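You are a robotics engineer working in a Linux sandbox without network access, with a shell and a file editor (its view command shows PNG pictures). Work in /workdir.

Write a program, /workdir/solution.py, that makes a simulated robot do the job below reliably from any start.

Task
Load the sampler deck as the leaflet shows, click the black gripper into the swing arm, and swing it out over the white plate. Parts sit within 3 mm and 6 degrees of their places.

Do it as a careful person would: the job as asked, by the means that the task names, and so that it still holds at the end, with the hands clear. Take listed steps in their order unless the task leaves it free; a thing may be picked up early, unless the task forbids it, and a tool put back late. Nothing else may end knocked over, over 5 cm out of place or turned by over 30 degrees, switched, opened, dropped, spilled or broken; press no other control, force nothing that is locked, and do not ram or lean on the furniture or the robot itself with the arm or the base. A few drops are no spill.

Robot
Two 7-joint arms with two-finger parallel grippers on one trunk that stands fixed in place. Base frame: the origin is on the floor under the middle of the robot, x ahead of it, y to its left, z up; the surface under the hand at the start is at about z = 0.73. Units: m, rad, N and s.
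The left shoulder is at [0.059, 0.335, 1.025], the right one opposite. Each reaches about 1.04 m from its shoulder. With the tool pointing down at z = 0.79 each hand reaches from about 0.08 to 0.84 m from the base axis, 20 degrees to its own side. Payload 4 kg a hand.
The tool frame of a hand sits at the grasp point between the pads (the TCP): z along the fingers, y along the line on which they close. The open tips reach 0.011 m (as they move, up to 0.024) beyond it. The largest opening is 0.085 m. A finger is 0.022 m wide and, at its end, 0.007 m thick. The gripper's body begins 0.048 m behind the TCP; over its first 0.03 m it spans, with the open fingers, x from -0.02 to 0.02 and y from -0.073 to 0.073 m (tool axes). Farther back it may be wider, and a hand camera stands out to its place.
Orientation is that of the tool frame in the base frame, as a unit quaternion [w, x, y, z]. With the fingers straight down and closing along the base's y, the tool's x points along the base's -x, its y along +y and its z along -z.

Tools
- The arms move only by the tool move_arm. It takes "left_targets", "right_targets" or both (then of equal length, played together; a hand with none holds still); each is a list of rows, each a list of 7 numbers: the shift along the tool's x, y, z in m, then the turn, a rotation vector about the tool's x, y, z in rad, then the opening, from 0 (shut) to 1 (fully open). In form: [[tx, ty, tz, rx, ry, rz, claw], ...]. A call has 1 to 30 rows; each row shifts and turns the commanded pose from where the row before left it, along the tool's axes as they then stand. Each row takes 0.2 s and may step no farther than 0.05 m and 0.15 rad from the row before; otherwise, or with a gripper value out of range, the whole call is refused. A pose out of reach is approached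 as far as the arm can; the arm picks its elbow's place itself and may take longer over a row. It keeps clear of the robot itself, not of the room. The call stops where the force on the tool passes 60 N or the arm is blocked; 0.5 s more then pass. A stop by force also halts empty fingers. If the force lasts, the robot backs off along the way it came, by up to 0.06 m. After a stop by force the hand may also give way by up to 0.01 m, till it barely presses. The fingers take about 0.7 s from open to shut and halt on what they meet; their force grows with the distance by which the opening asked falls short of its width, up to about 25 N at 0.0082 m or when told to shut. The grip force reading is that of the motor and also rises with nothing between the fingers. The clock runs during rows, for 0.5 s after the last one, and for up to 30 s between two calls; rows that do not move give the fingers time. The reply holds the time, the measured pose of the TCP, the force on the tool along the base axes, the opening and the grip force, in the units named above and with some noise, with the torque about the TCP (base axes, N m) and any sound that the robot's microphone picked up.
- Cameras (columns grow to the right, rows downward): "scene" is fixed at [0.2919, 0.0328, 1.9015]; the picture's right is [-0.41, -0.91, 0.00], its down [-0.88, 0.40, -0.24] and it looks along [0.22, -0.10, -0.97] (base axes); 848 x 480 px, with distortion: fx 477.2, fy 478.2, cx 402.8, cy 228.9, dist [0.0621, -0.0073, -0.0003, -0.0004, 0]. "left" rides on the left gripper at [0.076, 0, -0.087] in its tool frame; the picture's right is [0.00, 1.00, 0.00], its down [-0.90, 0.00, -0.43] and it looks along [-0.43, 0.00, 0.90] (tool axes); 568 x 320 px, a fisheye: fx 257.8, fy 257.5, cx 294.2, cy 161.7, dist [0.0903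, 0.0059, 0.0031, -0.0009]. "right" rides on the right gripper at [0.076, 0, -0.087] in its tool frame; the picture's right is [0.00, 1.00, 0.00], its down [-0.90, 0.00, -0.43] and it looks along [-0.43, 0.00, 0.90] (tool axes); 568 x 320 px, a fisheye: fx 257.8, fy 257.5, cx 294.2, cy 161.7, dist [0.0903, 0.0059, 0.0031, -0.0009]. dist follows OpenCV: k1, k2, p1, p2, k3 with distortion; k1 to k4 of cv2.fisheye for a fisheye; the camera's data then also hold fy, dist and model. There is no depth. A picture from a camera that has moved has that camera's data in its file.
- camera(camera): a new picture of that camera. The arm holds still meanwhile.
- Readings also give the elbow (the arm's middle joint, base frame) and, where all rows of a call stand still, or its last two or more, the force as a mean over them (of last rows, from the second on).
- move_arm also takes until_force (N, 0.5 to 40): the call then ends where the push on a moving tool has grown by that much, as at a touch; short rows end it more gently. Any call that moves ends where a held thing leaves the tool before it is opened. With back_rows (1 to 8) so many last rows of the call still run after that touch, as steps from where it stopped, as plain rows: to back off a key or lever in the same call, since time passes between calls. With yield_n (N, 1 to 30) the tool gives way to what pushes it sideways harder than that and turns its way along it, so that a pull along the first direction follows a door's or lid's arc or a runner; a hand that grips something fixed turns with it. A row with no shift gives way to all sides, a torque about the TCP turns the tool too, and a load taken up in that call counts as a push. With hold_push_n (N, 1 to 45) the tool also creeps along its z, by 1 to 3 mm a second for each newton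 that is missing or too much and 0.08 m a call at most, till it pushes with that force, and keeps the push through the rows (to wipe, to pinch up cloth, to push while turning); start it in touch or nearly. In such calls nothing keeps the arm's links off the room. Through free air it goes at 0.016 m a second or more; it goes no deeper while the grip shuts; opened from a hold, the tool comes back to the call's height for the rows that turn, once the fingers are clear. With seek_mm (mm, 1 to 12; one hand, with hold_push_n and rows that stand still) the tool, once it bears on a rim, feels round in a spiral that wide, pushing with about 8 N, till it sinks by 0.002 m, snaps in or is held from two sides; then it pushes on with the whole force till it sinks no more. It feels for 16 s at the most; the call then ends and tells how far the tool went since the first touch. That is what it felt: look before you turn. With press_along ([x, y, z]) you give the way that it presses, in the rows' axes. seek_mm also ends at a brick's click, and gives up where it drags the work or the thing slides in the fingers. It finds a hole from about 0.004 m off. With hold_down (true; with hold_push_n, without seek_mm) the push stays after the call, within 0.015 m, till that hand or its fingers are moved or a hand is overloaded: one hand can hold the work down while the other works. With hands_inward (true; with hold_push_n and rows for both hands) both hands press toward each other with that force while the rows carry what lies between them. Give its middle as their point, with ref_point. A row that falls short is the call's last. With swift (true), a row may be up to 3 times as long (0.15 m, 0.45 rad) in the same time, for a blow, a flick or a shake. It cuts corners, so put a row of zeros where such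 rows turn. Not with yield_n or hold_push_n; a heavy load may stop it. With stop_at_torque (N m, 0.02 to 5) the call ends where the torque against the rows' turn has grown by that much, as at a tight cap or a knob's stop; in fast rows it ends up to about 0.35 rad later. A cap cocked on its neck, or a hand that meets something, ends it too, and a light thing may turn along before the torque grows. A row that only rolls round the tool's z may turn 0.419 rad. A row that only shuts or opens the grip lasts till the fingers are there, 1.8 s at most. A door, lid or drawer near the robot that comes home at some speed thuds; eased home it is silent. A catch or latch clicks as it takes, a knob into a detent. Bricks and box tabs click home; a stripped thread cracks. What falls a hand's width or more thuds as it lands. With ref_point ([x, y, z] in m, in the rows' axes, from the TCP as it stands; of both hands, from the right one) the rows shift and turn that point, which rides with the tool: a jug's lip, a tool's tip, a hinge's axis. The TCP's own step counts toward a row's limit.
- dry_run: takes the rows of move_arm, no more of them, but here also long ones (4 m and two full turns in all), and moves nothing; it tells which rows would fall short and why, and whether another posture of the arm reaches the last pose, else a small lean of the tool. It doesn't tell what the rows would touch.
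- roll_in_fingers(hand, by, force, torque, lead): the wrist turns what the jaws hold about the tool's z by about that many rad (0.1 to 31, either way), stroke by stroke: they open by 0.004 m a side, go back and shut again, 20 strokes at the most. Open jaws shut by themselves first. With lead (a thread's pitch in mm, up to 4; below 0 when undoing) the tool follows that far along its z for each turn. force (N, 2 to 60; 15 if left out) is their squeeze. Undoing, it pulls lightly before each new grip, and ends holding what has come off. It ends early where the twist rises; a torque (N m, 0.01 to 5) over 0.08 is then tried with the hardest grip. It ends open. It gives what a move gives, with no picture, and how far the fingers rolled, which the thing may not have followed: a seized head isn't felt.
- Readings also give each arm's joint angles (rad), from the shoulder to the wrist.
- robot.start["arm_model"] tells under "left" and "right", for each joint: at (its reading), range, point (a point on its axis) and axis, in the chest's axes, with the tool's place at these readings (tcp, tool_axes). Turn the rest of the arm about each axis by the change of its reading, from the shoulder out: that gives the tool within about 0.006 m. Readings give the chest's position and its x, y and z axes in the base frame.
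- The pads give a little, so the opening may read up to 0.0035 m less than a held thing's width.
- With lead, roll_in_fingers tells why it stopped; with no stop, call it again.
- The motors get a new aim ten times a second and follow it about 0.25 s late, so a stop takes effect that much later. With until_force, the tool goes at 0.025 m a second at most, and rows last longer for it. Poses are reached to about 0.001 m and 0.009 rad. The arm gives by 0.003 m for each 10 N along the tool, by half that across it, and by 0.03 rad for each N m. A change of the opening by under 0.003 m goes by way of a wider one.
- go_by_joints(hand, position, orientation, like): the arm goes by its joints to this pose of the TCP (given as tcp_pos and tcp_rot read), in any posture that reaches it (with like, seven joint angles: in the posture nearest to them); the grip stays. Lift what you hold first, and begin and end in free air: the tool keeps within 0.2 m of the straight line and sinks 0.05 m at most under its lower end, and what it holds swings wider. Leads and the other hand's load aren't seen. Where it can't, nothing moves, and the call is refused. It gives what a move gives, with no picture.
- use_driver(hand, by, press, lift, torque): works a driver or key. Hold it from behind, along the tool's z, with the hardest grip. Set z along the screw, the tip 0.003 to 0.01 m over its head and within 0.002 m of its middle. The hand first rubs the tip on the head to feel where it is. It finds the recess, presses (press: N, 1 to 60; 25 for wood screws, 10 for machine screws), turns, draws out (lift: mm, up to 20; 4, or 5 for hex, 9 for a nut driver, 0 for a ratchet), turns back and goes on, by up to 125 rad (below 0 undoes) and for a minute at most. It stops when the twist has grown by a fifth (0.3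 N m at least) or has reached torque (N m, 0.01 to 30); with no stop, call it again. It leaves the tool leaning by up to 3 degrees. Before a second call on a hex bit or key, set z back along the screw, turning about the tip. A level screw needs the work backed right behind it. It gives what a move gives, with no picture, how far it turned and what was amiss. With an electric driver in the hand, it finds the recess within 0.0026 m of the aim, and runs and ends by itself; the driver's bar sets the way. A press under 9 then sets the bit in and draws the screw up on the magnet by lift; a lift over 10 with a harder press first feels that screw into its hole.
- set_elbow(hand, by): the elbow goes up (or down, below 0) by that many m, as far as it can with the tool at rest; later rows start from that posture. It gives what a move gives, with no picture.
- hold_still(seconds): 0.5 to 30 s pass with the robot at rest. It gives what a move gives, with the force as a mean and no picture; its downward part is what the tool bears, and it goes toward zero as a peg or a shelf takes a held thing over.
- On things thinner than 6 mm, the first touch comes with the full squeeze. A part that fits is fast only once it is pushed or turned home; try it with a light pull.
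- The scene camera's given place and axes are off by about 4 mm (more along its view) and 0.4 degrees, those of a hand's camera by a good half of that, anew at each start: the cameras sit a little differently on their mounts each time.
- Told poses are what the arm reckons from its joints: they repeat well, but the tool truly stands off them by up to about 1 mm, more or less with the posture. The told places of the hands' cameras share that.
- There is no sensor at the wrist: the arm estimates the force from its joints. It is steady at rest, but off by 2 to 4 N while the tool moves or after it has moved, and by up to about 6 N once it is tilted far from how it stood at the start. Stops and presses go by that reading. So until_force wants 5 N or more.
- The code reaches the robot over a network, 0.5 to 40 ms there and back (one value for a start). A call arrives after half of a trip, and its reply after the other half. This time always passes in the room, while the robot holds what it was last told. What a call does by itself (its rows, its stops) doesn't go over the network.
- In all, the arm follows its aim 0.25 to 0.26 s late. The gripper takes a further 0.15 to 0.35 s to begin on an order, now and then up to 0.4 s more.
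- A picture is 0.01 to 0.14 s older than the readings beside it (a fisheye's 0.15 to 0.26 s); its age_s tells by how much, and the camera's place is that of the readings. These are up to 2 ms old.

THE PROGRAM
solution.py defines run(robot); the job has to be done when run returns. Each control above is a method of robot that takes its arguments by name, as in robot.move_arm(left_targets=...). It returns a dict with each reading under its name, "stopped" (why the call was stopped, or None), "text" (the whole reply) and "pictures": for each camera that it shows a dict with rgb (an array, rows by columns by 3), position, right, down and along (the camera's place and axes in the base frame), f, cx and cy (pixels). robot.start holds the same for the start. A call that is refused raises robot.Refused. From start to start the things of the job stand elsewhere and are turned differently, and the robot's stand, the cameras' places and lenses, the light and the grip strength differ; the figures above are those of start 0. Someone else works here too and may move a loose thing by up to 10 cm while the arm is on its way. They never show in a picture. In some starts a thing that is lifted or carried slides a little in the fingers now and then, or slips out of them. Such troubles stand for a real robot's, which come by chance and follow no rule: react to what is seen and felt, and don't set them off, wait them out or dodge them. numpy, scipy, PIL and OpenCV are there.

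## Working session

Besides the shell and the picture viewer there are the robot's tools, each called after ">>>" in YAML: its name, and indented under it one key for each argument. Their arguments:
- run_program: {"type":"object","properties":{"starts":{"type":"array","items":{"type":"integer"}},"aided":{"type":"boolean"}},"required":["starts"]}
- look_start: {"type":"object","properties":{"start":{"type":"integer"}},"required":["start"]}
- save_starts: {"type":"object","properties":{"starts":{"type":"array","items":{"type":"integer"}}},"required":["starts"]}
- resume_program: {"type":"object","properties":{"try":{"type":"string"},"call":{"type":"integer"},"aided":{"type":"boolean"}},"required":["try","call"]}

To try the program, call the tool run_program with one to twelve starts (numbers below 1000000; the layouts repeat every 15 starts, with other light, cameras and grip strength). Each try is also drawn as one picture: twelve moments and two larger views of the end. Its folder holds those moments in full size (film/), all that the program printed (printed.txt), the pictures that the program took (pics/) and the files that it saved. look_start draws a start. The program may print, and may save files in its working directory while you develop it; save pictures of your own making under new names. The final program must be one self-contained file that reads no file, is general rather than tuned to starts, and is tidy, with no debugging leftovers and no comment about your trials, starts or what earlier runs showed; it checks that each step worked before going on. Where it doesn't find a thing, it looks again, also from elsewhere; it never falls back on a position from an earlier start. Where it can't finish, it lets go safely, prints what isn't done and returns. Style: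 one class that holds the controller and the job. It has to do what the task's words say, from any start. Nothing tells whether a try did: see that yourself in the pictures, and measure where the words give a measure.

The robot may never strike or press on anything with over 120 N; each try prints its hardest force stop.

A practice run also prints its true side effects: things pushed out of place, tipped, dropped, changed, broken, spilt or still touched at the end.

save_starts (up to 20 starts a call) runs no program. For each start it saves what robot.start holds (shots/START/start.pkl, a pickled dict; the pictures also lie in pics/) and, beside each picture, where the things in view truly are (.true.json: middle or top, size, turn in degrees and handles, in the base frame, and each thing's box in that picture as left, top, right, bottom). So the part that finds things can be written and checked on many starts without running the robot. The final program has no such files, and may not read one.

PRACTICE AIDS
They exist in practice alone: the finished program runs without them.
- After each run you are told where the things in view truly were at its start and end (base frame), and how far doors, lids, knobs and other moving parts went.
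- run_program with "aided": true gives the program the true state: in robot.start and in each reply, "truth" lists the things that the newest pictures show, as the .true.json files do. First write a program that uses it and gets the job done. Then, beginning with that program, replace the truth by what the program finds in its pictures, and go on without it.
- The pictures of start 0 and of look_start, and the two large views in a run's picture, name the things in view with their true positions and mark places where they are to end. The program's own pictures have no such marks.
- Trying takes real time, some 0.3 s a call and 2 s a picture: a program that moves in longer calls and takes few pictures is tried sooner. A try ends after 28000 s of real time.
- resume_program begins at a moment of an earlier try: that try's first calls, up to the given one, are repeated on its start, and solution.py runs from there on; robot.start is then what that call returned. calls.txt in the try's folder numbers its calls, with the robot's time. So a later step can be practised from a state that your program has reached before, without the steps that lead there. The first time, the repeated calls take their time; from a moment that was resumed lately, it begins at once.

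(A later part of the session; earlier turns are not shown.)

```bash
cd /workdir && python dev/dg.py 021 | head -150
```

```text
## 021_start40
   [207 383s] ===== black gripper right w 0.034 turn 90 final lean 10 cost 3.3 [50.0, 50.0]
      [219 407s] seat [-0.1, -0.6, 3.7, 1.0, 2.1, -2.2] F[1.5, -1.4, 4.1] op0.0341 g33.6
   [241 452s] note swing left -0.3155675848822087
## 021_start41
   [146 285s] ===== yellow tube right w 0.018 turn 0 final lean 10 cost 1.4 [34.0, 34.0]
      [161 317s] inspect yellow tu v52 [0.6, -0.1, 1.5] [-0.1, -0.1, 0.0] agr 0.65 m 0.65 n48 TRUE-est [-1, -1, -3] tilt 0
   [241 476s] note swing left 0.02949181693096159
## 021_start45
   [98 195s] ===== tip rack left w 0.05 turn 0 final lean -0 cost 1.7 [66.0, 59.0]
      [107 209s] held  v39 [-0.0, 0.3, 6.0] [-0.1, 0.0, 0.1] agr 0.60 m 0.60 n377 TRUE-est [1, -1, 0] tilt 1
   [185 350s] ===== plate cover right w 0.032 turn 90 final lean -10 cost 3.9 [48.0, 48.0]
      [191 363s] held  v62 [-0.5, 0.3, 1.1] [0.0, -0.1, -0.1] agr 0.23 m 0.22 n100 TRUE-est [1, 0, -1] tilt 0
   [239 458s] note swing left 0.015382139243343675
## 021_start46
   
      [25 30s] note plate cover found 0.38
   [158 306s] ===== red tube left w 0.018 turn 0 final lean 10 cost 1.4 [34.0, 34.0]
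      [165 322s] held  v54 [0.4, -0.1, 0.2] [0.1, -0.4, 0.0] agr 0.54 m 0.54 n43 TRUE-est [-3, 0, 0] tilt 1
   [242 470s] note swing left 0.09896726785665223
## 021_start47
   [69 140s] ===== blue trough left w 0.028 turn 0 final lean -10 cost 3.6 [44.0, 44.0]
      [79 160s] held  v31 [1.3, 0.2, 8.4] [0.0, -0.0, -0.1] agr 0.48 m 0.46 n123 TRUE-est [-1, 0, -8] tilt 1
      [81 164s] seat [0.0, -0.4, -8.9, -2.0, 2.4, 1.8] F[-0.7, 0.5, 0.6] op0.0282 g21.6
   [206 397s] ===== black gripper right w 0.034 turn 0 final lean -0 cost 0.8 [50.0, 50.0]
      [218 422s] seat [0.6, -0.5, 6.9, -1.5, 4.5, 6.9] F[-3.0, -3.4, 9.9] op0.0339 g21.9
      [219 422s]     HEARD thud
      [229 444s] inspect black gri v72 [-2.3, 1.0, 0.7] [-0.7, 1.6, -0.7] agr 0.17 m 0.17 n111 TRUE-est [-9, -55, -72] tilt 106
      [229 444s] note black gripper SETBACK it is not seen on its place
      [238 459s] astray black gripper m 0.43 [608.5, -287.5, 774.4] up -0.28 TRUE-est [0, 1, 0] tilt 106
   [238 459s] ===== black gripper right w 0.034 turn -90 RELAY lean -86 cost 4.1 [50.0, 50.0]
      [238 459s] ===== black gripper right w 0.034 turn -90 RELAY lean -86 cost 4.1 [50.0, 50.0]
      [241 478s] take  v76 [-0.1, 0.5, 0.0] [0.0, 0.0, -0.1] agr 0.52 m 0.52 n207 TRUE-est [0, 0, 0] tilt 106
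      [245 484s] held  v77 [0.5, 0.6, -0.8] [-0.0, -0.2, -0.2] agr 0.41 m 0.41 n123 TRUE-est [1, 0, 0] tilt 106
      [248 495s] held  v78 [0.2, -0.2, 0.1] [-0.0, -0.0, 0.0] agr 0.42 m 0.42 n122 TRUE-est [1, 0, 0] tilt 106
   [252 505s] ===== black gripper left w 0.034 turn 90 RELAY lean 68 cost 4.4 [50.0, 50.0]
      [252 505s] ===== black gripper left w 0.034 turn 90 RELAY lean 68 cost 4.4 [50.0, 50.0]
      [255 517s] take  v79 [-1.6, 3.3, 0.0] [0.0, -0.0, -0.3] agr 0.63 m 0.63 n175 TRUE-est [1, -1, 0] tilt 106
      [259 523s] held  v80 [-0.2, 0.2, -0.7] [-0.2, 0.1, -0.1] agr 0.53 m 0.53 n150 TRUE-est [1, -1, 0] tilt 106
   [266 537s] ===== black gripper right w 0.034 turn 0 final lean -0 cost 0.7 [50.0, 50.0]
      [280 568s] seat [-0.3, -0.7, 5.7, 1.7, -1.3, 5.7] F[-3.0, -1.3, 1.8] op0.0339 g21.7
      [281 568s]     HEARD thud
      [291 589s] inspect black gri v86 [0.6, 1.1, -0.4] [-1.1, 0.1, -0.1] agr 0.19 m 0.19 n109 TRUE-est [13, 9, -64] tilt 94
      [291 589s] note black gripper SETBACK it is not seen on its place
      [299 602s] astray black gripper m 0.21 [629.7, -54.7, 846.0] up -1.00 TRUE-est [51, -193, -28] tilt 94
      [318 625s] astray black gripper m 0.23 [745.3, -44.5, 730.0] up 1.00 TRUE-est [-91, -212, -16] tilt 94
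      [338 672s] astray black gripper m 0.28 [506.8, 116.5, 730.0] up 1.00 TRUE-est [162, -359, -16] tilt 94
## 021_start48
   [142 276s] ===== yellow tube left w 0.018 turn 0 RELAY lean 46 cost 6.4 [27.0, 34.0]
      COSTLY
      [142 276s] ===== yellow tube left w 0.018 turn 0 RELAY lean 46 cost 6.4 [27.0, 34.0]
   [199 396s] ===== plate cover right w 0.059 turn 0 final lean 10 cost 3.9 [75.0, 75.0]
      [208 412s] held  v66 [1.1, 0.1, -0.4] [-0.0, -3.4, 0.0] agr 0.78 m 0.76 n97 TRUE-est [-1, -1, 1] tilt 2
   [255 508s] note swing left -0.7053226011494476
```

```bash
cd /workdir && awk '/===== black/,0' runs/021_start47/log.txt | head -150; ls runs/021_start47 | head -30
```

```text
[206 397s] ===== black gripper right w 0.034 turn 0 final lean -0 cost 0.8 [50.0, 50.0]
[208 402s] take  v68 [0.8, 0.2, 0.0] [0.0, 0.0, 0.3] agr 0.65 m 0.65 n173 TRUE-est [0, 0, 0] tilt 0
[211 408s] grip F[-1.8, -2.4, -0.8] op0.0339 g21.2
[212 408s] held  v69 [-0.1, -0.3, 0.1] [0.1, -0.2, -0.0] agr 0.59 m 0.59 n133 TRUE-est [0, 0, 0] tilt 0
[215 416s] held  v70 [-0.3, 0.6, 0.0] [-0.1, -0.2, 0.1] agr 0.54 m 0.54 n133 TRUE-est [0, 0, 0] tilt 0
[215 416s] align [1.7, -1.9, 0.4, 4.3, -0.3, 3.0] reg [-0.4, 0.7, 0.2] [-0.2, 0.1, -0.2]
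[218 422s] seat [0.6, -0.5, 6.9, -1.5, 4.5, 6.9] F[-3.0, -3.4, 9.9] op0.0339 g21.9
[219 422s]     HEARD thud
[219 422s]     move_arm ['heard: thud']
[225 441s] grip F[-0.6, 0.0, 0.9] op0.0 g16.6
[226 441s] grip F[-1.2, -1.4, 0.6] op0.0 g16.6
[227 442s] grip F[-1.3, -0.6, -0.6] op0.0 g16.5
[229 444s] inspect black gri v72 [-2.3, 1.0, 0.7] [-0.7, 1.6, -0.7] agr 0.17 m 0.17 n111 TRUE-est [-9, -55, -72] tilt 106
[229 444s] note black gripper SETBACK it is not seen on its place
[238 459s] astray black gripper m 0.43 [608.5, -287.5, 774.4] up -0.28 TRUE-est [0, 1, 0] tilt 106
[238 459s] ===== black gripper right w 0.034 turn -90 RELAY lean -86 cost 4.1 [50.0, 50.0]
[241 478s] take  v76 [-0.1, 0.5, 0.0] [0.0, 0.0, -0.1] agr 0.52 m 0.52 n207 TRUE-est [0, 0, 0] tilt 106
[244 484s] grip F[-1.8, 0.5, -0.2] op0.0339 g21.6
[245 484s] held  v77 [0.5, 0.6, -0.8] [-0.0, -0.2, -0.2] agr 0.41 m 0.41 n123 TRUE-est [1, 0, 0] tilt 106
[248 495s] held  v78 [0.2, -0.2, 0.1] [-0.0, -0.0, 0.0] agr 0.42 m 0.42 n122 TRUE-est [1, 0, 0] tilt 106
[248 495s] align [-0.2, -0.1, 0.7, 2.5, -8.8, 1.8] reg [-0.0, 0.0, 0.0] [-0.0, 0.0, 0.0]
[250 500s] seat [-0.7, 0.7, 0.3, -2.5, 3.1, 1.0] F[-2.1, -1.4, 2.5] op0.0339 g22.1
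[252 505s] ===== black gripper left w 0.034 turn 90 RELAY lean 68 cost 4.4 [50.0, 50.0]
[255 517s] take  v79 [-1.6, 3.3, 0.0] [0.0, -0.0, -0.3] agr 0.63 m 0.63 n175 TRUE-est [1, -1, 0] tilt 106
[258 523s] grip F[-2.0, 1.0, -3.0] op0.0339 g21.9
[259 523s] held  v80 [-0.2, 0.2, -0.7] [-0.2, 0.1, -0.1] agr 0.53 m 0.53 n150 TRUE-est [1, -1, 0] tilt 106
[262 529s] held  v81 [-0.2, 0.5, -0.4] [-0.1, -0.0, -0.0] agr 0.51 m 0.51 n150 TRUE-est [2, -1, 0] tilt 0
[262 529s] align [0.5, 0.1, -0.4, 2.7, 6.1, -10.1] reg [0.1, -1.2, 0.8] [0.3, 0.2, -0.1]
[264 533s] seat [1.0, -0.1, 0.3, 1.4, 1.1, -5.6] F[2.5, -0.5, 1.3] op0.0339 g21.8
[266 537s] ===== black gripper right w 0.034 turn 0 final lean -0 cost 0.7 [50.0, 50.0]
[270 548s] take  v82 [1.9, -0.6, 0.0] [0.0, 0.0, 0.1] agr 0.67 m 0.67 n173 TRUE-est [0, 0, 0] tilt 0
[273 554s] grip F[-0.7, -0.1, -0.1] op0.0339 g22.0
[274 554s] held  v83 [-0.4, 0.1, 0.7] [0.0, -0.1, 0.0] agr 0.66 m 0.66 n133 TRUE-est [0, 0, 0] tilt 0
[277 562s] held  v84 [-0.0, 0.3, 0.3] [0.0, -0.1, 0.0] agr 0.67 m 0.67 n134 TRUE-est [1, 0, 0] tilt 0
[277 562s] align [1.8, 0.4, 1.0, 3.9, 1.2, -0.1] reg [-0.4, 0.7, 0.1] [-0.2, 0.1, -0.2]
[280 568s] seat [-0.3, -0.7, 5.7, 1.7, -1.3, 5.7] F[-3.0, -1.3, 1.8] op0.0339 g21.7
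[281 568s]     HEARD thud
[281 568s]     move_arm ['heard: thud']
[287 585s] grip F[-2.3, -2.6, -0.2] op0.0 g17.8
[288 586s] grip F[-1.6, -1.8, -0.6] op0.0 g17.8
[289 587s] grip F[-3.2, -3.3, 0.6] op0.0 g11.9
[291 589s] inspect black gri v86 [0.6, 1.1, -0.4] [-1.1, 0.1, -0.1] agr 0.19 m 0.19 n109 TRUE-est [13, 9, -64] tilt 94
[291 589s] note black gripper SETBACK it is not seen on its place
[299 602s] astray black gripper m 0.21 [629.7, -54.7, 846.0] up -1.00 TRUE-est [51, -193, -28] tilt 94
[318 625s] astray black gripper m 0.23 [745.3, -44.5, 730.0] up 1.00 TRUE-est [-91, -212, -16] tilt 94
[338 672s] astray black gripper m 0.28 [506.8, 116.5, 730.0] up 1.00 TRUE-est [162, -359, -16] tilt 94
calls.txt
film
film.png
joints.txt
log.txt
pics
printed.txt
solution.py
v001.pkl
v002.pkl
v003.pkl
v004.pkl
v005.pkl
v006.pkl
v007.pkl
v008.pkl
v009.pkl
v010.pkl
v011.pkl
v012.pkl
v013.pkl
v014.pkl
v015.pkl
v016.pkl
v017.pkl
v018.pkl
v019.pkl
v020.pkl
v021.pkl
v022.pkl
```

```bash
cd /workdir && cat src/55_job.py
```

```text
    # ------------------------------------------------------------ handling a part

    def take(self, name, plan):
        """Goes to a part, looks at it once more from close by, grips it and lifts it."""
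        part, hand, pose = PARTS[name], plan.hand, self.poses[name]
        self.park(OTHER[hand])
        self.opening[hand] = plan.take.opening
        self.travel(hand, hand_station(hand, backed(pose @ plan.take.turn @ plan.hold)))
        view = self.look(hand)
        fit = fit_close(view, part, pose, self.solids(name, "deck"))
        self.log("take", name, fit, pose)
        if fit.merit < FOUND or self.notice_strays(view):
            raise Setback("things are not where they were")
        self.poses[name] = fit.pose
        tool = fit.pose @ plan.take.turn @ plan.hold
        self.move({hand: [self.station_for(hand, backed(tool, 0.055))]}, step=0.01)
        if not self.press(hand, self.station_for(hand, tool), 0.005):
            raise Setback("the fingers met something")
        self.set_fingers(hand, 0)
        self.log("grip", name)
        if abs(self.reply[hand + "_opening"] - plan.grip.width + 0.0005) > 0.0035:
            raise Setback("the grip has the wrong width")
        view = self.look(hand)
        fit = fit_gripped(view, part, plan.grip, plan.hold, self.poses[name] @ plan.take.turn)
        self.log("held", name, fit, view.tool @ inverse(plan.hold), view.tool)
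        if fit.merit < FAINT / 2:
            raise Setback("it is not in the fingers as it should be")
        self.load = Record(name=name, part=part, hand=hand, grip=plan.grip, hold=fit.hold, first_hold=fit.hold,
                           merit=fit.merit, may_turn=not part.round)
        del self.poses[name]
        self.lift(HOVER + (part.depth if pose[2, 3] > TABLE + 0.005 else 0.007))

    def lift(self, height):
        hand = self.load.hand
        self.move({hand: [shifted(self.station[hand], (0, 0, height))]}, step=0.012)
        self.check_grip()

    def gripping(self):
        return self.load and self.reply[self.load.hand + "_opening"] > self.load.grip.width - 0.005

    def check_grip(self):
        if not self.gripping():
            raise Setback("it slipped out of the fingers")

    def look_at_load(self):
        """Sees how the load sits in the fingers and the tool stands to the deck; returns the correction of poses."""
        load = self.load
        self.check_grip()
        view = self.look(load.hand)
        fit = follow_held(view, load)
        self.log("held", load.name, fit, view.tool @ inverse(load.hold), view.tool)
        if fit.merit < 0.35 * load.merit:
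            raise Setback("it is not seen in the fingers")
        load.hold = fit.hold
        return self.register(view, placed_solids(load.part.model, fit.pose))

    def carry(self, goal, leave):
        """Brings the load over a goal and lines it up; returns the station that seats it and the way to leave it."""
        load, hand = self.load, self.load.hand
        up = (0, 0, load.part.depth + HOVER)
        tool = goal @ leave.turn @ load.hold
        for _ in range(5):
            hover = hand_station(hand, moved(tool, up))
            if np.linalg.norm(hover - self.station[hand]) > 0.3 or np.linalg.norm((hover - self.station[hand])[:2]) > 0.02:
                self.travel(hand, hover)
            else:
                self.move({hand: [hover]}, SETTLE, 0.01)
            planned = load.hold
            correction = self.look_at_load()
            if pose_distance(planned, load.hold) > 0.006 and crowding([goal @ leave.turn @ load.hold], leave.opening,
                                                                      self.solids() + [TABLE_TOP]) == np.inf:
                leave = best_end(load.part, [goal], load.hold, load.grip.width, self.solids() + [TABLE_TOP], [hand]).get(hand)
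                if not leave:
                    raise Setback("it has turned too far in the fingers")
            tool = inverse(correction) @ goal @ leave.turn @ load.hold
            change = hand_station(hand, moved(tool, up)) - self.station[hand]
            self.log("align", load.name, change, correction, Record(tool=self.tool(hand)))
            if np.linalg.norm(change[:2]) < 0.004 and change[2] < HOVER - 0.004 and np.linalg.norm(change[3:]) < 0.03:
                return self.station_for(hand, tool), leave
        raise Setback("it does not stay still in the fingers")

    def lower(self, station, goal):
        """Lowers the load to its seat; tells whether it went in rather than stopping on a rim."""
        load, hand = self.load, self.load.hand
        sunk = np.clip((load.hold - load.first_hold)[2, 3], 0, 0.01)
        self.move({hand: [shifted(station, (0, 0, load.part.depth + 0.005))]}, 2, 0.01)
        self.press(hand, shifted(station, (0, 0, -0.001 - sunk)), 0.002)
        self.log("seat", load.name, self.station[hand] - station)
        allowed = max(0.003, load.part.depth - 0.009)
        if self.station[hand][2] - station[2] < allowed:
            return True
        self.move({hand: []}, still=SETTLE)
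        correction = self.look_at_load()
        return (correction @ self.tool(hand) @ inverse(load.hold))[2, 3] - goal[2, 3] < allowed

    def click_in(self):
        """Presses the gripper's peg home with the finger tips, harder each time, till the catch is heard to take."""
        plan = plan_press(self.poses["black gripper"], self.solids("black gripper"), self.handicap)
        if not plan:
            raise Setback("it can't be pressed")
        hand = plan.hand
        self.park(OTHER[hand])
        self.set_fingers(hand, 0)
        self.travel(hand, hand_station(hand, backed(plan.tool, 0.05)))
        tool = inverse(self.register(self.look(hand), self.solids("deck", "swing arm", *self.seated))) @ plan.tool
        self.move({hand: [self.station_for(hand, moved(tool, (0, 0, 0.008)))]}, step=0.01)
        for force in (15, 15, 22):
            if "snap" not in self.heard:
                self.move({hand: [self.station_for(hand, moved(tool, (0, 0, -0.012)))]}, step=0.002, until_force=force)
                self.log("grip", "click")
        self.draw_back(hand)
        return hand

    def put(self, goal, leave, final):
        """Carries the load to a goal and leaves it there; after a jam it tries again a little to the side."""
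        load = self.load
        for nudge in NUDGES:
            station, leave = self.carry(goal, leave)
            self.heard = ""
            if self.lower(shifted(station, 0.0012 * level_axes(self.tool(load.hand)[:3, 1])[:, :2] @ nudge), goal):
                self.poses[load.name] = goal
                self.let_go(load.hand, leave.opening)
                return
            self.lift(max(station[2] + load.part.depth + HOVER - self.station[load.hand][2], 0))
            if final and pose_distance(load.hold, load.first_hold) > 0.004:
                break
        raise Setback("it jams")

    def put_aside(self):
        """Stands the load on a free spot of the table; failing that, lowers it where it is till it touches."""
        load, hand = self.load, self.load.hand
        spots = free_spots(load.part, self.poses["deck"], self.solids(), yaws=range(0, 360, 45))
        leave = best_end(load.part, spots, load.hold, load.grip.width, self.solids() + [TABLE_TOP], [hand]).get(hand)
        with suppress(Setback):
            if leave:
                self.lift(load.part.depth)
                load.may_turn = True
                self.put(leave.pose, leave, False)
        if self.gripping():
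            self.press(hand, np.r_[self.station[hand][:2], TABLE + 0.026, self.station[hand][3:]], 0.003)

    def withdraw(self, hand):
        """Leaves a hand empty and clear of the work after a setback; returns where it was."""
        if self.gripping():
            self.put_aside()
        last = self.station[hand][:3]
        self.let_go(hand, self.opening[hand] or min(max(self.reply[hand + "_opening"] + 0.012, 0.03), OPEN))
        return last

    def in_place(self, name, views):
        """Tells whether the pictures show a part on its place."""
        part, goal = PARTS[name], self.goal(name)
        others = self.solids(name, "deck", "plate cover")
        fit = fit_resting(views, part, goal, others, 0.02)
        self.log("inspect", name, fit, goal)
        if fit.merit < FAINT or misplacement(part, fit.pose, goal) > SEATED:
            return False
        self.poses[name] = fit_pose(views, part.model, goal, (0.001, 0.001, 0, 0, 0, 0.01 * (not part.round)), (3, 1.5), others).pose
        return True

    def transfer(self, name, plan):
        """Carries out a plan for a part; tells whether the part is then seen on its place."""
        self.take(name, plan)
        self.put(plan.leave.pose, plan.leave, plan.final)
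        if not plan.final:
            return False
        hand = plan.hand if self.is_fast(name) else self.click_in()
        view = self.look(hand)
        self.register(view, placed_solids(PARTS[name].model, self.goal(name)))
        if not self.in_place(name, [view]):
            raise Setback("it is not seen on its place")
        self.notice_strays(view)
        return True

    def is_fast(self, name):
        """Tells whether a part that was just put on its place needs no click or has made it."""
        return PARTS[name].base != "swing arm" or "snap" in self.heard

    def bring(self, name):
        """One go at bringing a part to its place, or to a spot on the way; tells whether it is on its place."""
        while self.strays:
            self.find_again(self.strays[0], self.poses[self.strays[0]][:3, 3])
        part, start, solids = PARTS[name], self.poses[name], self.solids(name)
        if stands(start):
            plan = plan_transfer(part, start, self.goal(name), self.poses["deck"], solids, self.handicap)
        else:
            plan = plan_raising(part, start, self.poses["deck"], solids, self.handicap)
        last = start[:3, 3]
        if plan.hand:
            self.log("plan", name, plan)
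            try:
                return self.transfer(name, plan) and self.is_fast(name)
            except Setback as setback:
                self.log("note", name, "SETBACK", setback)
                last = self.withdraw(plan.hand)
        self.find_again(name, self.poses[name][:3, 3] if name in self.poses else last)
        if misplacement(part, self.poses[name], self.goal(name)) > SEATED:
            return False
        self.poses[name] = facing(part, self.poses[name], self.goal(name))
        return self.is_fast(name)

    def install(self, name):
        self.handicap = {hand: 0.0 for hand in SIDE}
        if not any(self.bring(name) for _ in range(9)):
            raise Unfinished(f"the {name} would not go to its place")
        self.seated.append(name)

    # ------------------------------------------------------------ the steps

    def misplaced_parts(self):
        """Looks the deck over; returns the seated parts that are not on their places."""
        views = self.look_around(self.on_deck((-0.01, -0.02, 0.04)))
        self.find_swing_arm(views)
        for view in views:
            self.register(view)
        good = [name for name in self.seated if self.in_place(name, views)]
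        good += [PARTS[name].base for name in good]
        return [name for name in self.seated if name not in good]

    def load_deck(self):
        for name in PARTS:
            if PARTS[name].base == "swing arm":
                self.put_right()
            self.install(name)

    def put_right(self):
        for name in self.misplaced_parts():
            self.seated.remove(name)
            self.find_again(name, self.goal(name)[:3, 3])
            if misplacement(PARTS[name], self.poses[name], self.goal(name)) > SEATED:
                self.install(name)
            else:
                self.poses[name] = facing(PARTS[name], self.poses[name], self.goal(name))
                self.seated.append(name)

    def swing_left(self):
        """The angle by which the swing arm has yet to turn to stand over the plate."""
        return wrap(heading(self.poses["deck"]) + np.pi - heading(self.poses["swing arm"]))

    def swing(self):
        """Takes the swing arm by its beam and leads it round to its stop."""
        arm, angle = self.poses["swing arm"], self.swing_left()
        carried = scene([(MODELS[name], self.poses[name]) for name in ("swing arm", "black gripper")]).solids
        plan = plan_swing(arm, angle - 0.015, self.solids("swing arm", "black gripper"), carried, self.handicap)
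        if plan.cost == np.inf:
            raise Unfinished("the swing arm can't be gripped")
        hand = plan.hand
        self.log("note", "swing", plan.cost, hand)
        try:
            self.park(OTHER[hand])
            self.opening[hand] = BEAM_OPENING
            self.travel(hand, within_reach(hand, hand_station(hand, backed(plan.poses[0]))))
            back = inverse(self.register(self.look(hand)))
            stations = [hand_station(hand, back @ pose) for pose in plan.poses]
            if not self.press(hand, stations[0], 0.005):
                raise Setback("the fingers met something")
            self.set_fingers(hand, 0)
            self.log("grip", "swing")
            if abs(self.reply[hand + "_opening"] - BEAM_GRIPS[0].width) < 0.004:
                self.move({hand: stations[1:]}, 2, until_force=25)
                self.log("grip", "swing")
                self.poses["swing arm"] = self.tool(hand) @ inverse(back @ plan.poses[0]) @ arm
                self.poses["black gripper"] = self.goal("black gripper")
        except Setback as setback:
            self.log("note", "swing", "SETBACK", setback)
        self.let_go(hand, BEAM_OPENING)

    def swing_out(self):
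        """Swings the arm over the plate and looks everything over."""
        for _ in range(3):
            self.swing()
            misplaced = self.misplaced_parts()
            self.log("note", "swing left", np.degrees(self.swing_left()))
            if misplaced:
                self.seated = [name for name in self.seated if name not in misplaced]
                raise Unfinished("parts have left their places")
            if abs(self.swing_left()) < 0.02:
                return
        raise Unfinished("the swing arm would not go over the plate")

    def finish(self):
        """Lets go of what is still held and takes both hands clear."""
        with suppress(Setback, self.robot.Refused):
            if self.load:
                self.withdraw(self.load.hand)
        for hand in SIDE if "deck" in self.poses else ():
            with suppress(Setback, self.robot.Refused):
                self.park(hand)

    def run(self):
        try:
            self.find_all()
            self.load_deck()
            self.swing_out()
            print("The deck is loaded and the gripper is swung out over the plate.")
        except (Unfinished, Setback, self.robot.Refused) as trouble:
            left = [name for name in PARTS if name not in self.seated]
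            if "swing arm" not in self.poses or abs(self.swing_left()) >= 0.02:
                left.append("swinging the arm out")
            print(f"Stopped: {trouble}. Not done: {', '.join(left)}.")
        self.finish()

    def log(self, *a):
        pass


def run(robot):
    DeckLoader(robot).run()
```

```bash
cd /workdir && for s in 40 41 45 46 48; do echo "## $s"; awk '/===== black/,0' runs/021_start$s/log.txt | head -24; done
```

```text
## 40
[207 383s] ===== black gripper right w 0.034 turn 90 final lean 10 cost 3.3 [50.0, 50.0]
[209 388s] take  v68 [0.3, -1.1, 0.0] [0.0, 0.0, -0.1] agr 0.77 m 0.77 n159 TRUE-est [1, 1, 0] tilt 0
[212 394s] grip F[1.3, 0.8, 1.3] op0.0341 g33.4
[213 394s] held  v69 [0.1, 0.5, -0.4] [-0.1, 0.1, -0.0] agr 0.78 m 0.78 n135 TRUE-est [1, 0, 0] tilt 0
[216 401s] held  v70 [-0.0, -0.2, 0.2] [-0.0, -0.0, 0.0] agr 0.70 m 0.70 n136 TRUE-est [0, 0, 0] tilt 0
[216 401s] align [-1.4, 0.5, -0.7, -3.0, -0.1, -5.9] reg [1.1, -0.5, 1.6] [-0.1, 0.0, 0.0]
[219 407s] seat [-0.1, -0.6, 3.7, 1.0, 2.1, -2.2] F[1.5, -1.4, 4.1] op0.0341 g33.6
[226 418s]     HEARD snap
[226 418s]     move_arm ['heard: snap']
[226 420s] grip F[0.0, -0.1, 11.2] op0.0 g24.0
[228 422s] inspect black gri v72 [-0.5, -0.2, 1.7] [0.4, -0.1, -0.2] agr 0.72 m 0.72 n178 TRUE-est [-1, 0, -1] tilt 0
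[228 422s] note swing 1.6072291406126262 right
[232 433s] grip F[-0.9, 0.1, 3.5] op0.0229 g33.6
[233 433s]     HEARD click
[233 433s]     move_arm ['heard: click']
[233 438s] grip F[-4.6, -2.4, 0.9] op0.0231 g33.9
[241 452s] inspect waste cup v76 [-0.5, -0.0, 0.5] [0.5, -0.3, 0.0] agr 0.82 m 0.81 n156 TRUE-est [0, -1, 0] tilt 0
[241 452s] inspect dye vial v76 [0.9, 0.8, 0.0] [0.3, -0.0, 0.0] agr 0.68 m 0.67 n138 TRUE-est [0, -1, 0] tilt 0
[241 452s] inspect tube bloc v76 [0.1, -0.3, -0.8] [-1.3, 0.1, -0.1] agr 0.72 m 0.72 n293 TRUE-est [0, 0, 1] tilt 0
[241 452s] inspect blue trou v76 [-0.2, -0.0, -0.2] [-0.1, -0.1, 0.2] agr 0.69 m 0.68 n450 TRUE-est [1, 0, -1] tilt 0
[241 452s] inspect orange tr v76 [0.8, -0.8, -0.2] [-0.5, -0.6, -0.1] agr 0.73 m 0.72 n450 TRUE-est [0, 1, -1] tilt 0
[241 452s] inspect tip rack v76 [-0.2, 0.6, 0.2] [0.6, 0.3, 0.4] agr 0.74 m 0.74 n1190 TRUE-est [0, 0, 0] tilt 0
[241 452s] inspect purple tu v76 [-0.1, 0.4, -1.2] [0.0, 0.4, -0.0] agr 0.76 m 0.76 n144 TRUE-est [0, -1, 0] tilt 0
[241 452s] inspect green tub v76 [0.1, 0.6, -0.4] [0.2, -0.5, 0.0] agr 0.76 m 0.76 n139 TRUE-est [0, 0, -1] tilt 0
## 41
[212 411s] ===== black gripper right w 0.034 turn 0 final lean -0 cost 0.7 [50.0, 50.0]
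[214 418s] take  v68 [0.5, -0.1, 0.0] [0.0, 0.0, 0.3] agr 0.70 m 0.70 n175 TRUE-est [0, 1, 0] tilt 0
[217 424s] grip F[-1.4, 0.3, -0.2] op0.034 g22.1
[218 424s] held  v69 [-0.7, 0.0, 0.2] [0.2, -0.2, -0.0] agr 0.58 m 0.58 n138 TRUE-est [0, 0, 0] tilt 0
[221 432s] held  v70 [-0.4, -0.1, -0.3] [-0.0, -0.1, 0.0] agr 0.61 m 0.61 n137 TRUE-est [0, 0, 1] tilt 0
[221 432s] align [1.0, -0.2, -0.4, -2.2, -0.9, -0.0] reg [-0.7, -0.3, 0.6] [-0.1, 0.0, -0.1]
[223 433s]     HEARD snap
[223 433s]     move_arm ['heard: snap']
[224 437s] seat [-0.1, -0.5, 2.0, -3.5, -3.4, 1.4] F[-4.6, -0.7, 3.3] op0.034 g21.6
[227 442s] inspect black gri v71 [-0.7, 0.4, 0.3] [-0.1, 0.3, -0.4] agr 0.72 m 0.72 n175 TRUE-est [1, -1, 1] tilt 0
[227 442s] note swing 0.9669738514806392 right
[232 456s] grip F[-1.8, 0.2, 1.5] op0.0228 g21.1
[233 456s]     HEARD click
[233 456s]     move_arm ['heard: click']
[233 461s] grip F[-0.4, -4.0, 1.1] op0.0231 g22.1
[241 476s] inspect waste cup v75 [0.7, 0.2, 0.8] [0.5, 0.2, 0.0] agr 0.77 m 0.77 n153 TRUE-est [0, 0, 0] tilt 0
[241 476s] inspect dye vial v75 [0.4, 0.9, -0.2] [-0.0, -0.1, 0.0] agr 0.63 m 0.57 n138 TRUE-est [0, 0, 0] tilt 0
[241 476s] inspect tube bloc v75 [-0.3, -0.3, -1.1] [-0.5, 0.3, -0.1] agr 0.67 m 0.67 n293 TRUE-est [0, 0, 1] tilt 0
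[241 476s] inspect blue trou v75 [0.6, 0.4, 0.5] [0.2, -0.4, 0.1] agr 0.60 m 0.60 n450 TRUE-est [0, -1, -1] tilt 0
[241 476s] inspect orange tr v75 [0.8, -0.3, 0.5] [-0.2, -0.5, 0.3] agr 0.66 m 0.66 n450 TRUE-est [0, 0, -1] tilt 0
[241 476s] inspect tip rack v75 [0.2, 0.8, -0.0] [0.6, 0.3, 0.4] agr 0.53 m 0.53 n1193 TRUE-est [-1, -1, 0] tilt 0
[241 476s] inspect purple tu v75 [0.1, 0.7, -1.0] [-0.0, 0.1, 0.0] agr 0.72 m 0.72 n143 TRUE-est [0, -1, 0] tilt 0
[241 476s] inspect green tub v75 [0.3, 0.8, -0.5] [-0.1, -0.3, -0.0] agr 0.72 m 0.72 n139 TRUE-est [-1, -1, -1] tilt 0
[241 476s] inspect yellow tu v75 [0.0, 0.6, -0.0] [0.6, 0.4, -0.0] agr 0.53 m 0.41 n145 TRUE-est [-1, -1, -1] tilt 0
## 45
[205 388s] ===== black gripper right w 0.034 turn 0 final lean -10 cost 1.2 [50.0, 50.0]
[207 392s] take  v68 [-0.3, -0.6, 0.0] [0.0, 0.0, 0.2] agr 0.75 m 0.75 n181 TRUE-est [0, 0, 0] tilt 0
[210 399s] grip F[0.8, -0.4, 2.0] op0.0341 g43.7
[211 399s] held  v69 [-1.0, 0.3, 0.2] [0.2, -0.4, 0.1] agr 0.74 m 0.74 n145 TRUE-est [1, 0, 0] tilt 0
[214 405s] held  v70 [0.2, 0.1, 0.3] [-0.1, 0.0, 0.0] agr 0.67 m 0.67 n145 TRUE-est [1, 0, -1] tilt 1
[214 405s] align [0.7, -0.8, -0.9, 1.9, -6.5, 2.2] reg [-0.5, 0.4, 0.4] [0.1, 0.1, 0.1]
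[217 410s] seat [-0.2, 0.3, 1.7, 5.2, 4.5, 1.9] F[-2.3, 3.6, 5.6] op0.0341 g43.8
[224 421s]     HEARD snap
[224 421s]     move_arm ['heard: snap']
[224 424s] grip F[-0.4, -1.3, 2.8] op0.0 g35.5
[226 426s] inspect black gri v72 [-0.6, -0.0, 0.8] [-0.2, 0.1, -0.2] agr 0.75 m 0.75 n167 TRUE-est [0, -1, 0] tilt 0
[226 426s] note swing 1.0121217923695691 right
[230 439s] grip F[-0.8, -0.8, 2.6] op0.0229 g43.8
[231 439s]     HEARD click
[231 439s]     move_arm ['heard: click']
[231 443s] grip F[-5.1, -1.4, 2.2] op0.0232 g44.0
[239 458s] inspect waste cup v76 [-0.1, 1.3, 0.5] [0.5, -0.0, -0.0] agr 0.87 m 0.86 n151 TRUE-est [1, 0, 0] tilt 0
[239 458s] inspect dye vial v76 [0.5, 1.3, -0.1] [0.2, -0.1, -0.0] agr 0.63 m 0.63 n138 TRUE-est [0, 0, 0] tilt 0
[239 458s] inspect tube bloc v76 [-0.1, -0.2, -0.9] [-1.0, 0.2, -0.4] agr 0.71 m 0.71 n293 TRUE-est [0, 0, 1] tilt 0
[239 458s] inspect blue trou v76 [0.6, 0.1, 0.2] [0.3, -0.2, -0.1] agr 0.67 m 0.66 n450 TRUE-est [0, 0, -1] tilt 0
[239 458s] inspect orange tr v76 [0.2, -0.1, 0.3] [-0.4, -0.5, 0.1] agr 0.71 m 0.70 n450 TRUE-est [0, 0, -1] tilt 0
[239 458s] inspect tip rack v76 [0.1, 0.8, 0.1] [0.8, 0.3, 0.3] agr 0.63 m 0.63 n1203 TRUE-est [0, 0, 0] tilt 0
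[239 458s] inspect purple tu v76 [0.5, -0.2, -0.7] [-0.4, -0.2, -0.0] agr 0.72 m 0.72 n142 TRUE-est [0, 0, -1] tilt 0
[239 458s] inspect green tub v76 [0.8, 0.4, -0.8] [-0.1, -0.0, -0.0] agr 0.75 m 0.74 n137 TRUE-est [0, -1, -1] tilt 0
## 46
[208 398s] ===== black gripper right w 0.034 turn 0 final lean -0 cost 0.7 [50.0, 50.0]
[210 403s] take  v68 [-0.3, -0.2, 0.0] [0.0, 0.0, 0.1] agr 0.74 m 0.74 n175 TRUE-est [0, 1, 0] tilt 0
[213 410s] grip F[-2.1, 0.4, 0.7] op0.034 g41.3
[214 410s] held  v69 [0.2, 0.2, 0.1] [-0.1, -0.0, 0.1] agr 0.63 m 0.63 n134 TRUE-est [1, 0, 0] tilt 0
[217 418s] held  v70 [-0.1, 0.3, 0.2] [0.0, -0.1, 0.0] agr 0.67 m 0.67 n135 TRUE-est [1, 0, 0] tilt 0
[217 418s] align [0.0, 0.3, 0.2, 2.3, 0.8, 3.9] reg [0.6, -0.4, 0.3] [-0.1, 0.2, -0.1]
[220 423s] seat [-0.3, 0.3, 2.0, -0.9, 2.0, 7.4] F[-0.2, 3.1, 2.3] op0.034 g40.8
[227 434s]     HEARD snap
[227 434s]     move_arm ['heard: snap']
[227 437s] grip F[-6.9, 1.6, 12.8] op0.0 g30.6
[229 439s] inspect black gri v72 [0.1, 0.1, 1.0] [-0.3, 0.1, 0.1] agr 0.77 m 0.77 n167 TRUE-est [0, 0, 0] tilt 0
[229 439s] note swing 0.9787243306351584 right
[233 452s] grip F[-3.9, 0.2, -0.4] op0.0229 g40.8
[234 452s]     HEARD click
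[234 452s]     move_arm ['heard: click']
[234 456s] grip F[-6.2, -1.4, 2.5] op0.0232 g40.9
[242 470s] inspect waste cup v76 [0.3, 0.7, 0.6] [0.6, -0.1, 0.0] agr 0.84 m 0.84 n156 TRUE-est [-1, 0, 0] tilt 0
[242 470s] inspect dye vial v76 [0.7, 0.3, -0.1] [0.7, -0.3, -0.0] agr 0.64 m 0.64 n138 TRUE-est [-1, 1, 0] tilt 0
[242 470s] inspect tube bloc v76 [0.1, -0.4, -0.7] [-0.5, 0.3, -0.1] agr 0.74 m 0.74 n295 TRUE-est [-1, 1, 0] tilt 0
[242 470s] inspect blue trou v76 [0.3, -0.1, -0.1] [-0.2, -0.4, -0.0] agr 0.63 m 0.62 n450 TRUE-est [-1, 1, -1] tilt 0
[242 470s] inspect orange tr v76 [0.3, -0.5, 0.2] [-0.2, -0.7, -0.0] agr 0.70 m 0.69 n450 TRUE-est [-1, 1, -1] tilt 0
[242 470s] inspect tip rack v76 [0.4, 0.5, -0.2] [0.7, -0.2, -0.1] agr 0.65 m 0.65 n1184 TRUE-est [-1, 0, 0] tilt 0
[242 470s] inspect purple tu v76 [0.1, 0.5, -0.8] [-0.3, -0.3, -0.0] agr 0.77 m 0.77 n141 TRUE-est [0, 1, 0] tilt 0
[242 470s] inspect green tub v76 [0.4, 0.6, -0.7] [0.2, 0.0, -0.0] agr 0.76 m 0.75 n139 TRUE-est [-1, 0, -1] tilt 0
## 48
[221 433s] ===== black gripper right w 0.034 turn 0 final lean -0 cost 0.9 [50.0, 50.0]
[223 440s] take  v72 [1.6, -0.8, 0.0] [0.0, 0.0, -0.4] agr 0.71 m 0.71 n173 TRUE-est [-1, 1, 0] tilt 0
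[226 446s] grip F[2.3, 1.8, 1.8] op0.034 g38.9
[227 446s] held  v73 [0.2, 0.3, -0.2] [0.1, -0.3, 0.2] agr 0.66 m 0.66 n133 TRUE-est [1, -2, 0] tilt 0
[231 457s] held  v74 [-0.1, 0.4, -0.2] [0.0, -0.1, 0.0] agr 0.74 m 0.74 n133 TRUE-est [-1, -1, 0] tilt 0
[231 457s] align [0.3, -0.6, -1.5, 1.5, 3.4, -0.6] reg [0.6, 0.6, -0.0] [0.1, 0.2, -0.0]
[233 461s] seat [0.2, 0.0, 2.3, -0.1, 0.9, 7.6] F[2.4, 2.9, 5.3] op0.034 g39.0
[240 473s]     HEARD snap
[240 473s]     move_arm ['heard: snap']
[240 475s] grip F[0.2, 0.7, 13.3] op0.0 g28.9
[242 477s] inspect black gri v76 [0.1, -0.5, 2.2] [-0.2, -0.1, 0.2] agr 0.77 m 0.77 n167 TRUE-est [0, 0, -1] tilt 0
[242 477s] note swing 1.010218402226436 right
[246 490s] grip F[1.8, 1.6, 2.2] op0.0228 g38.9
[247 490s]     HEARD click
[247 490s]     move_arm ['heard: click']
[247 494s] grip F[0.9, -2.2, 2.1] op0.0232 g38.8
[255 508s] inspect waste cup v80 [0.1, 0.4, 0.7] [0.4, -0.1, -0.0] agr 0.88 m 0.87 n148 TRUE-est [0, 0, 0] tilt 0
[255 508s] inspect dye vial v80 [-0.4, -0.0, 0.4] [-0.5, 0.2, -0.0] agr 0.73 m 0.73 n138 TRUE-est [0, 1, 0] tilt 0
[255 508s] inspect tube bloc v80 [0.1, -0.8, -0.6] [-1.5, -0.1, -0.5] agr 0.77 m 0.77 n293 TRUE-est [0, 1, 0] tilt 0
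[255 508s] inspect blue trou v80 [-0.3, 0.2, -0.2] [-0.0, 0.1, -0.0] agr 0.76 m 0.75 n450 TRUE-est [0, 0, -1] tilt 0
[255 508s] inspect orange tr v80 [-0.3, -0.5, -0.3] [-0.6, -0.3, -0.0] agr 0.77 m 0.77 n450 TRUE-est [0, 0, 0] tilt 0
[255 508s] inspect tip rack v80 [-0.5, 0.8, 0.2] [0.8, 0.2, 0.2] agr 0.79 m 0.79 n1190 TRUE-est [0, 0, 0] tilt 0
[255 508s] inspect purple tu v80 [0.8, -0.1, -0.5] [0.3, -0.4, 0.0] agr 0.79 m 0.79 n143 TRUE-est [0, 0, -1] tilt 0
[255 508s] inspect green tub v80 [0.3, 0.0, -0.6] [0.4, -0.4, 0.0] agr 0.81 m 0.81 n141 TRUE-est [-1, 0, -1] tilt 0
```

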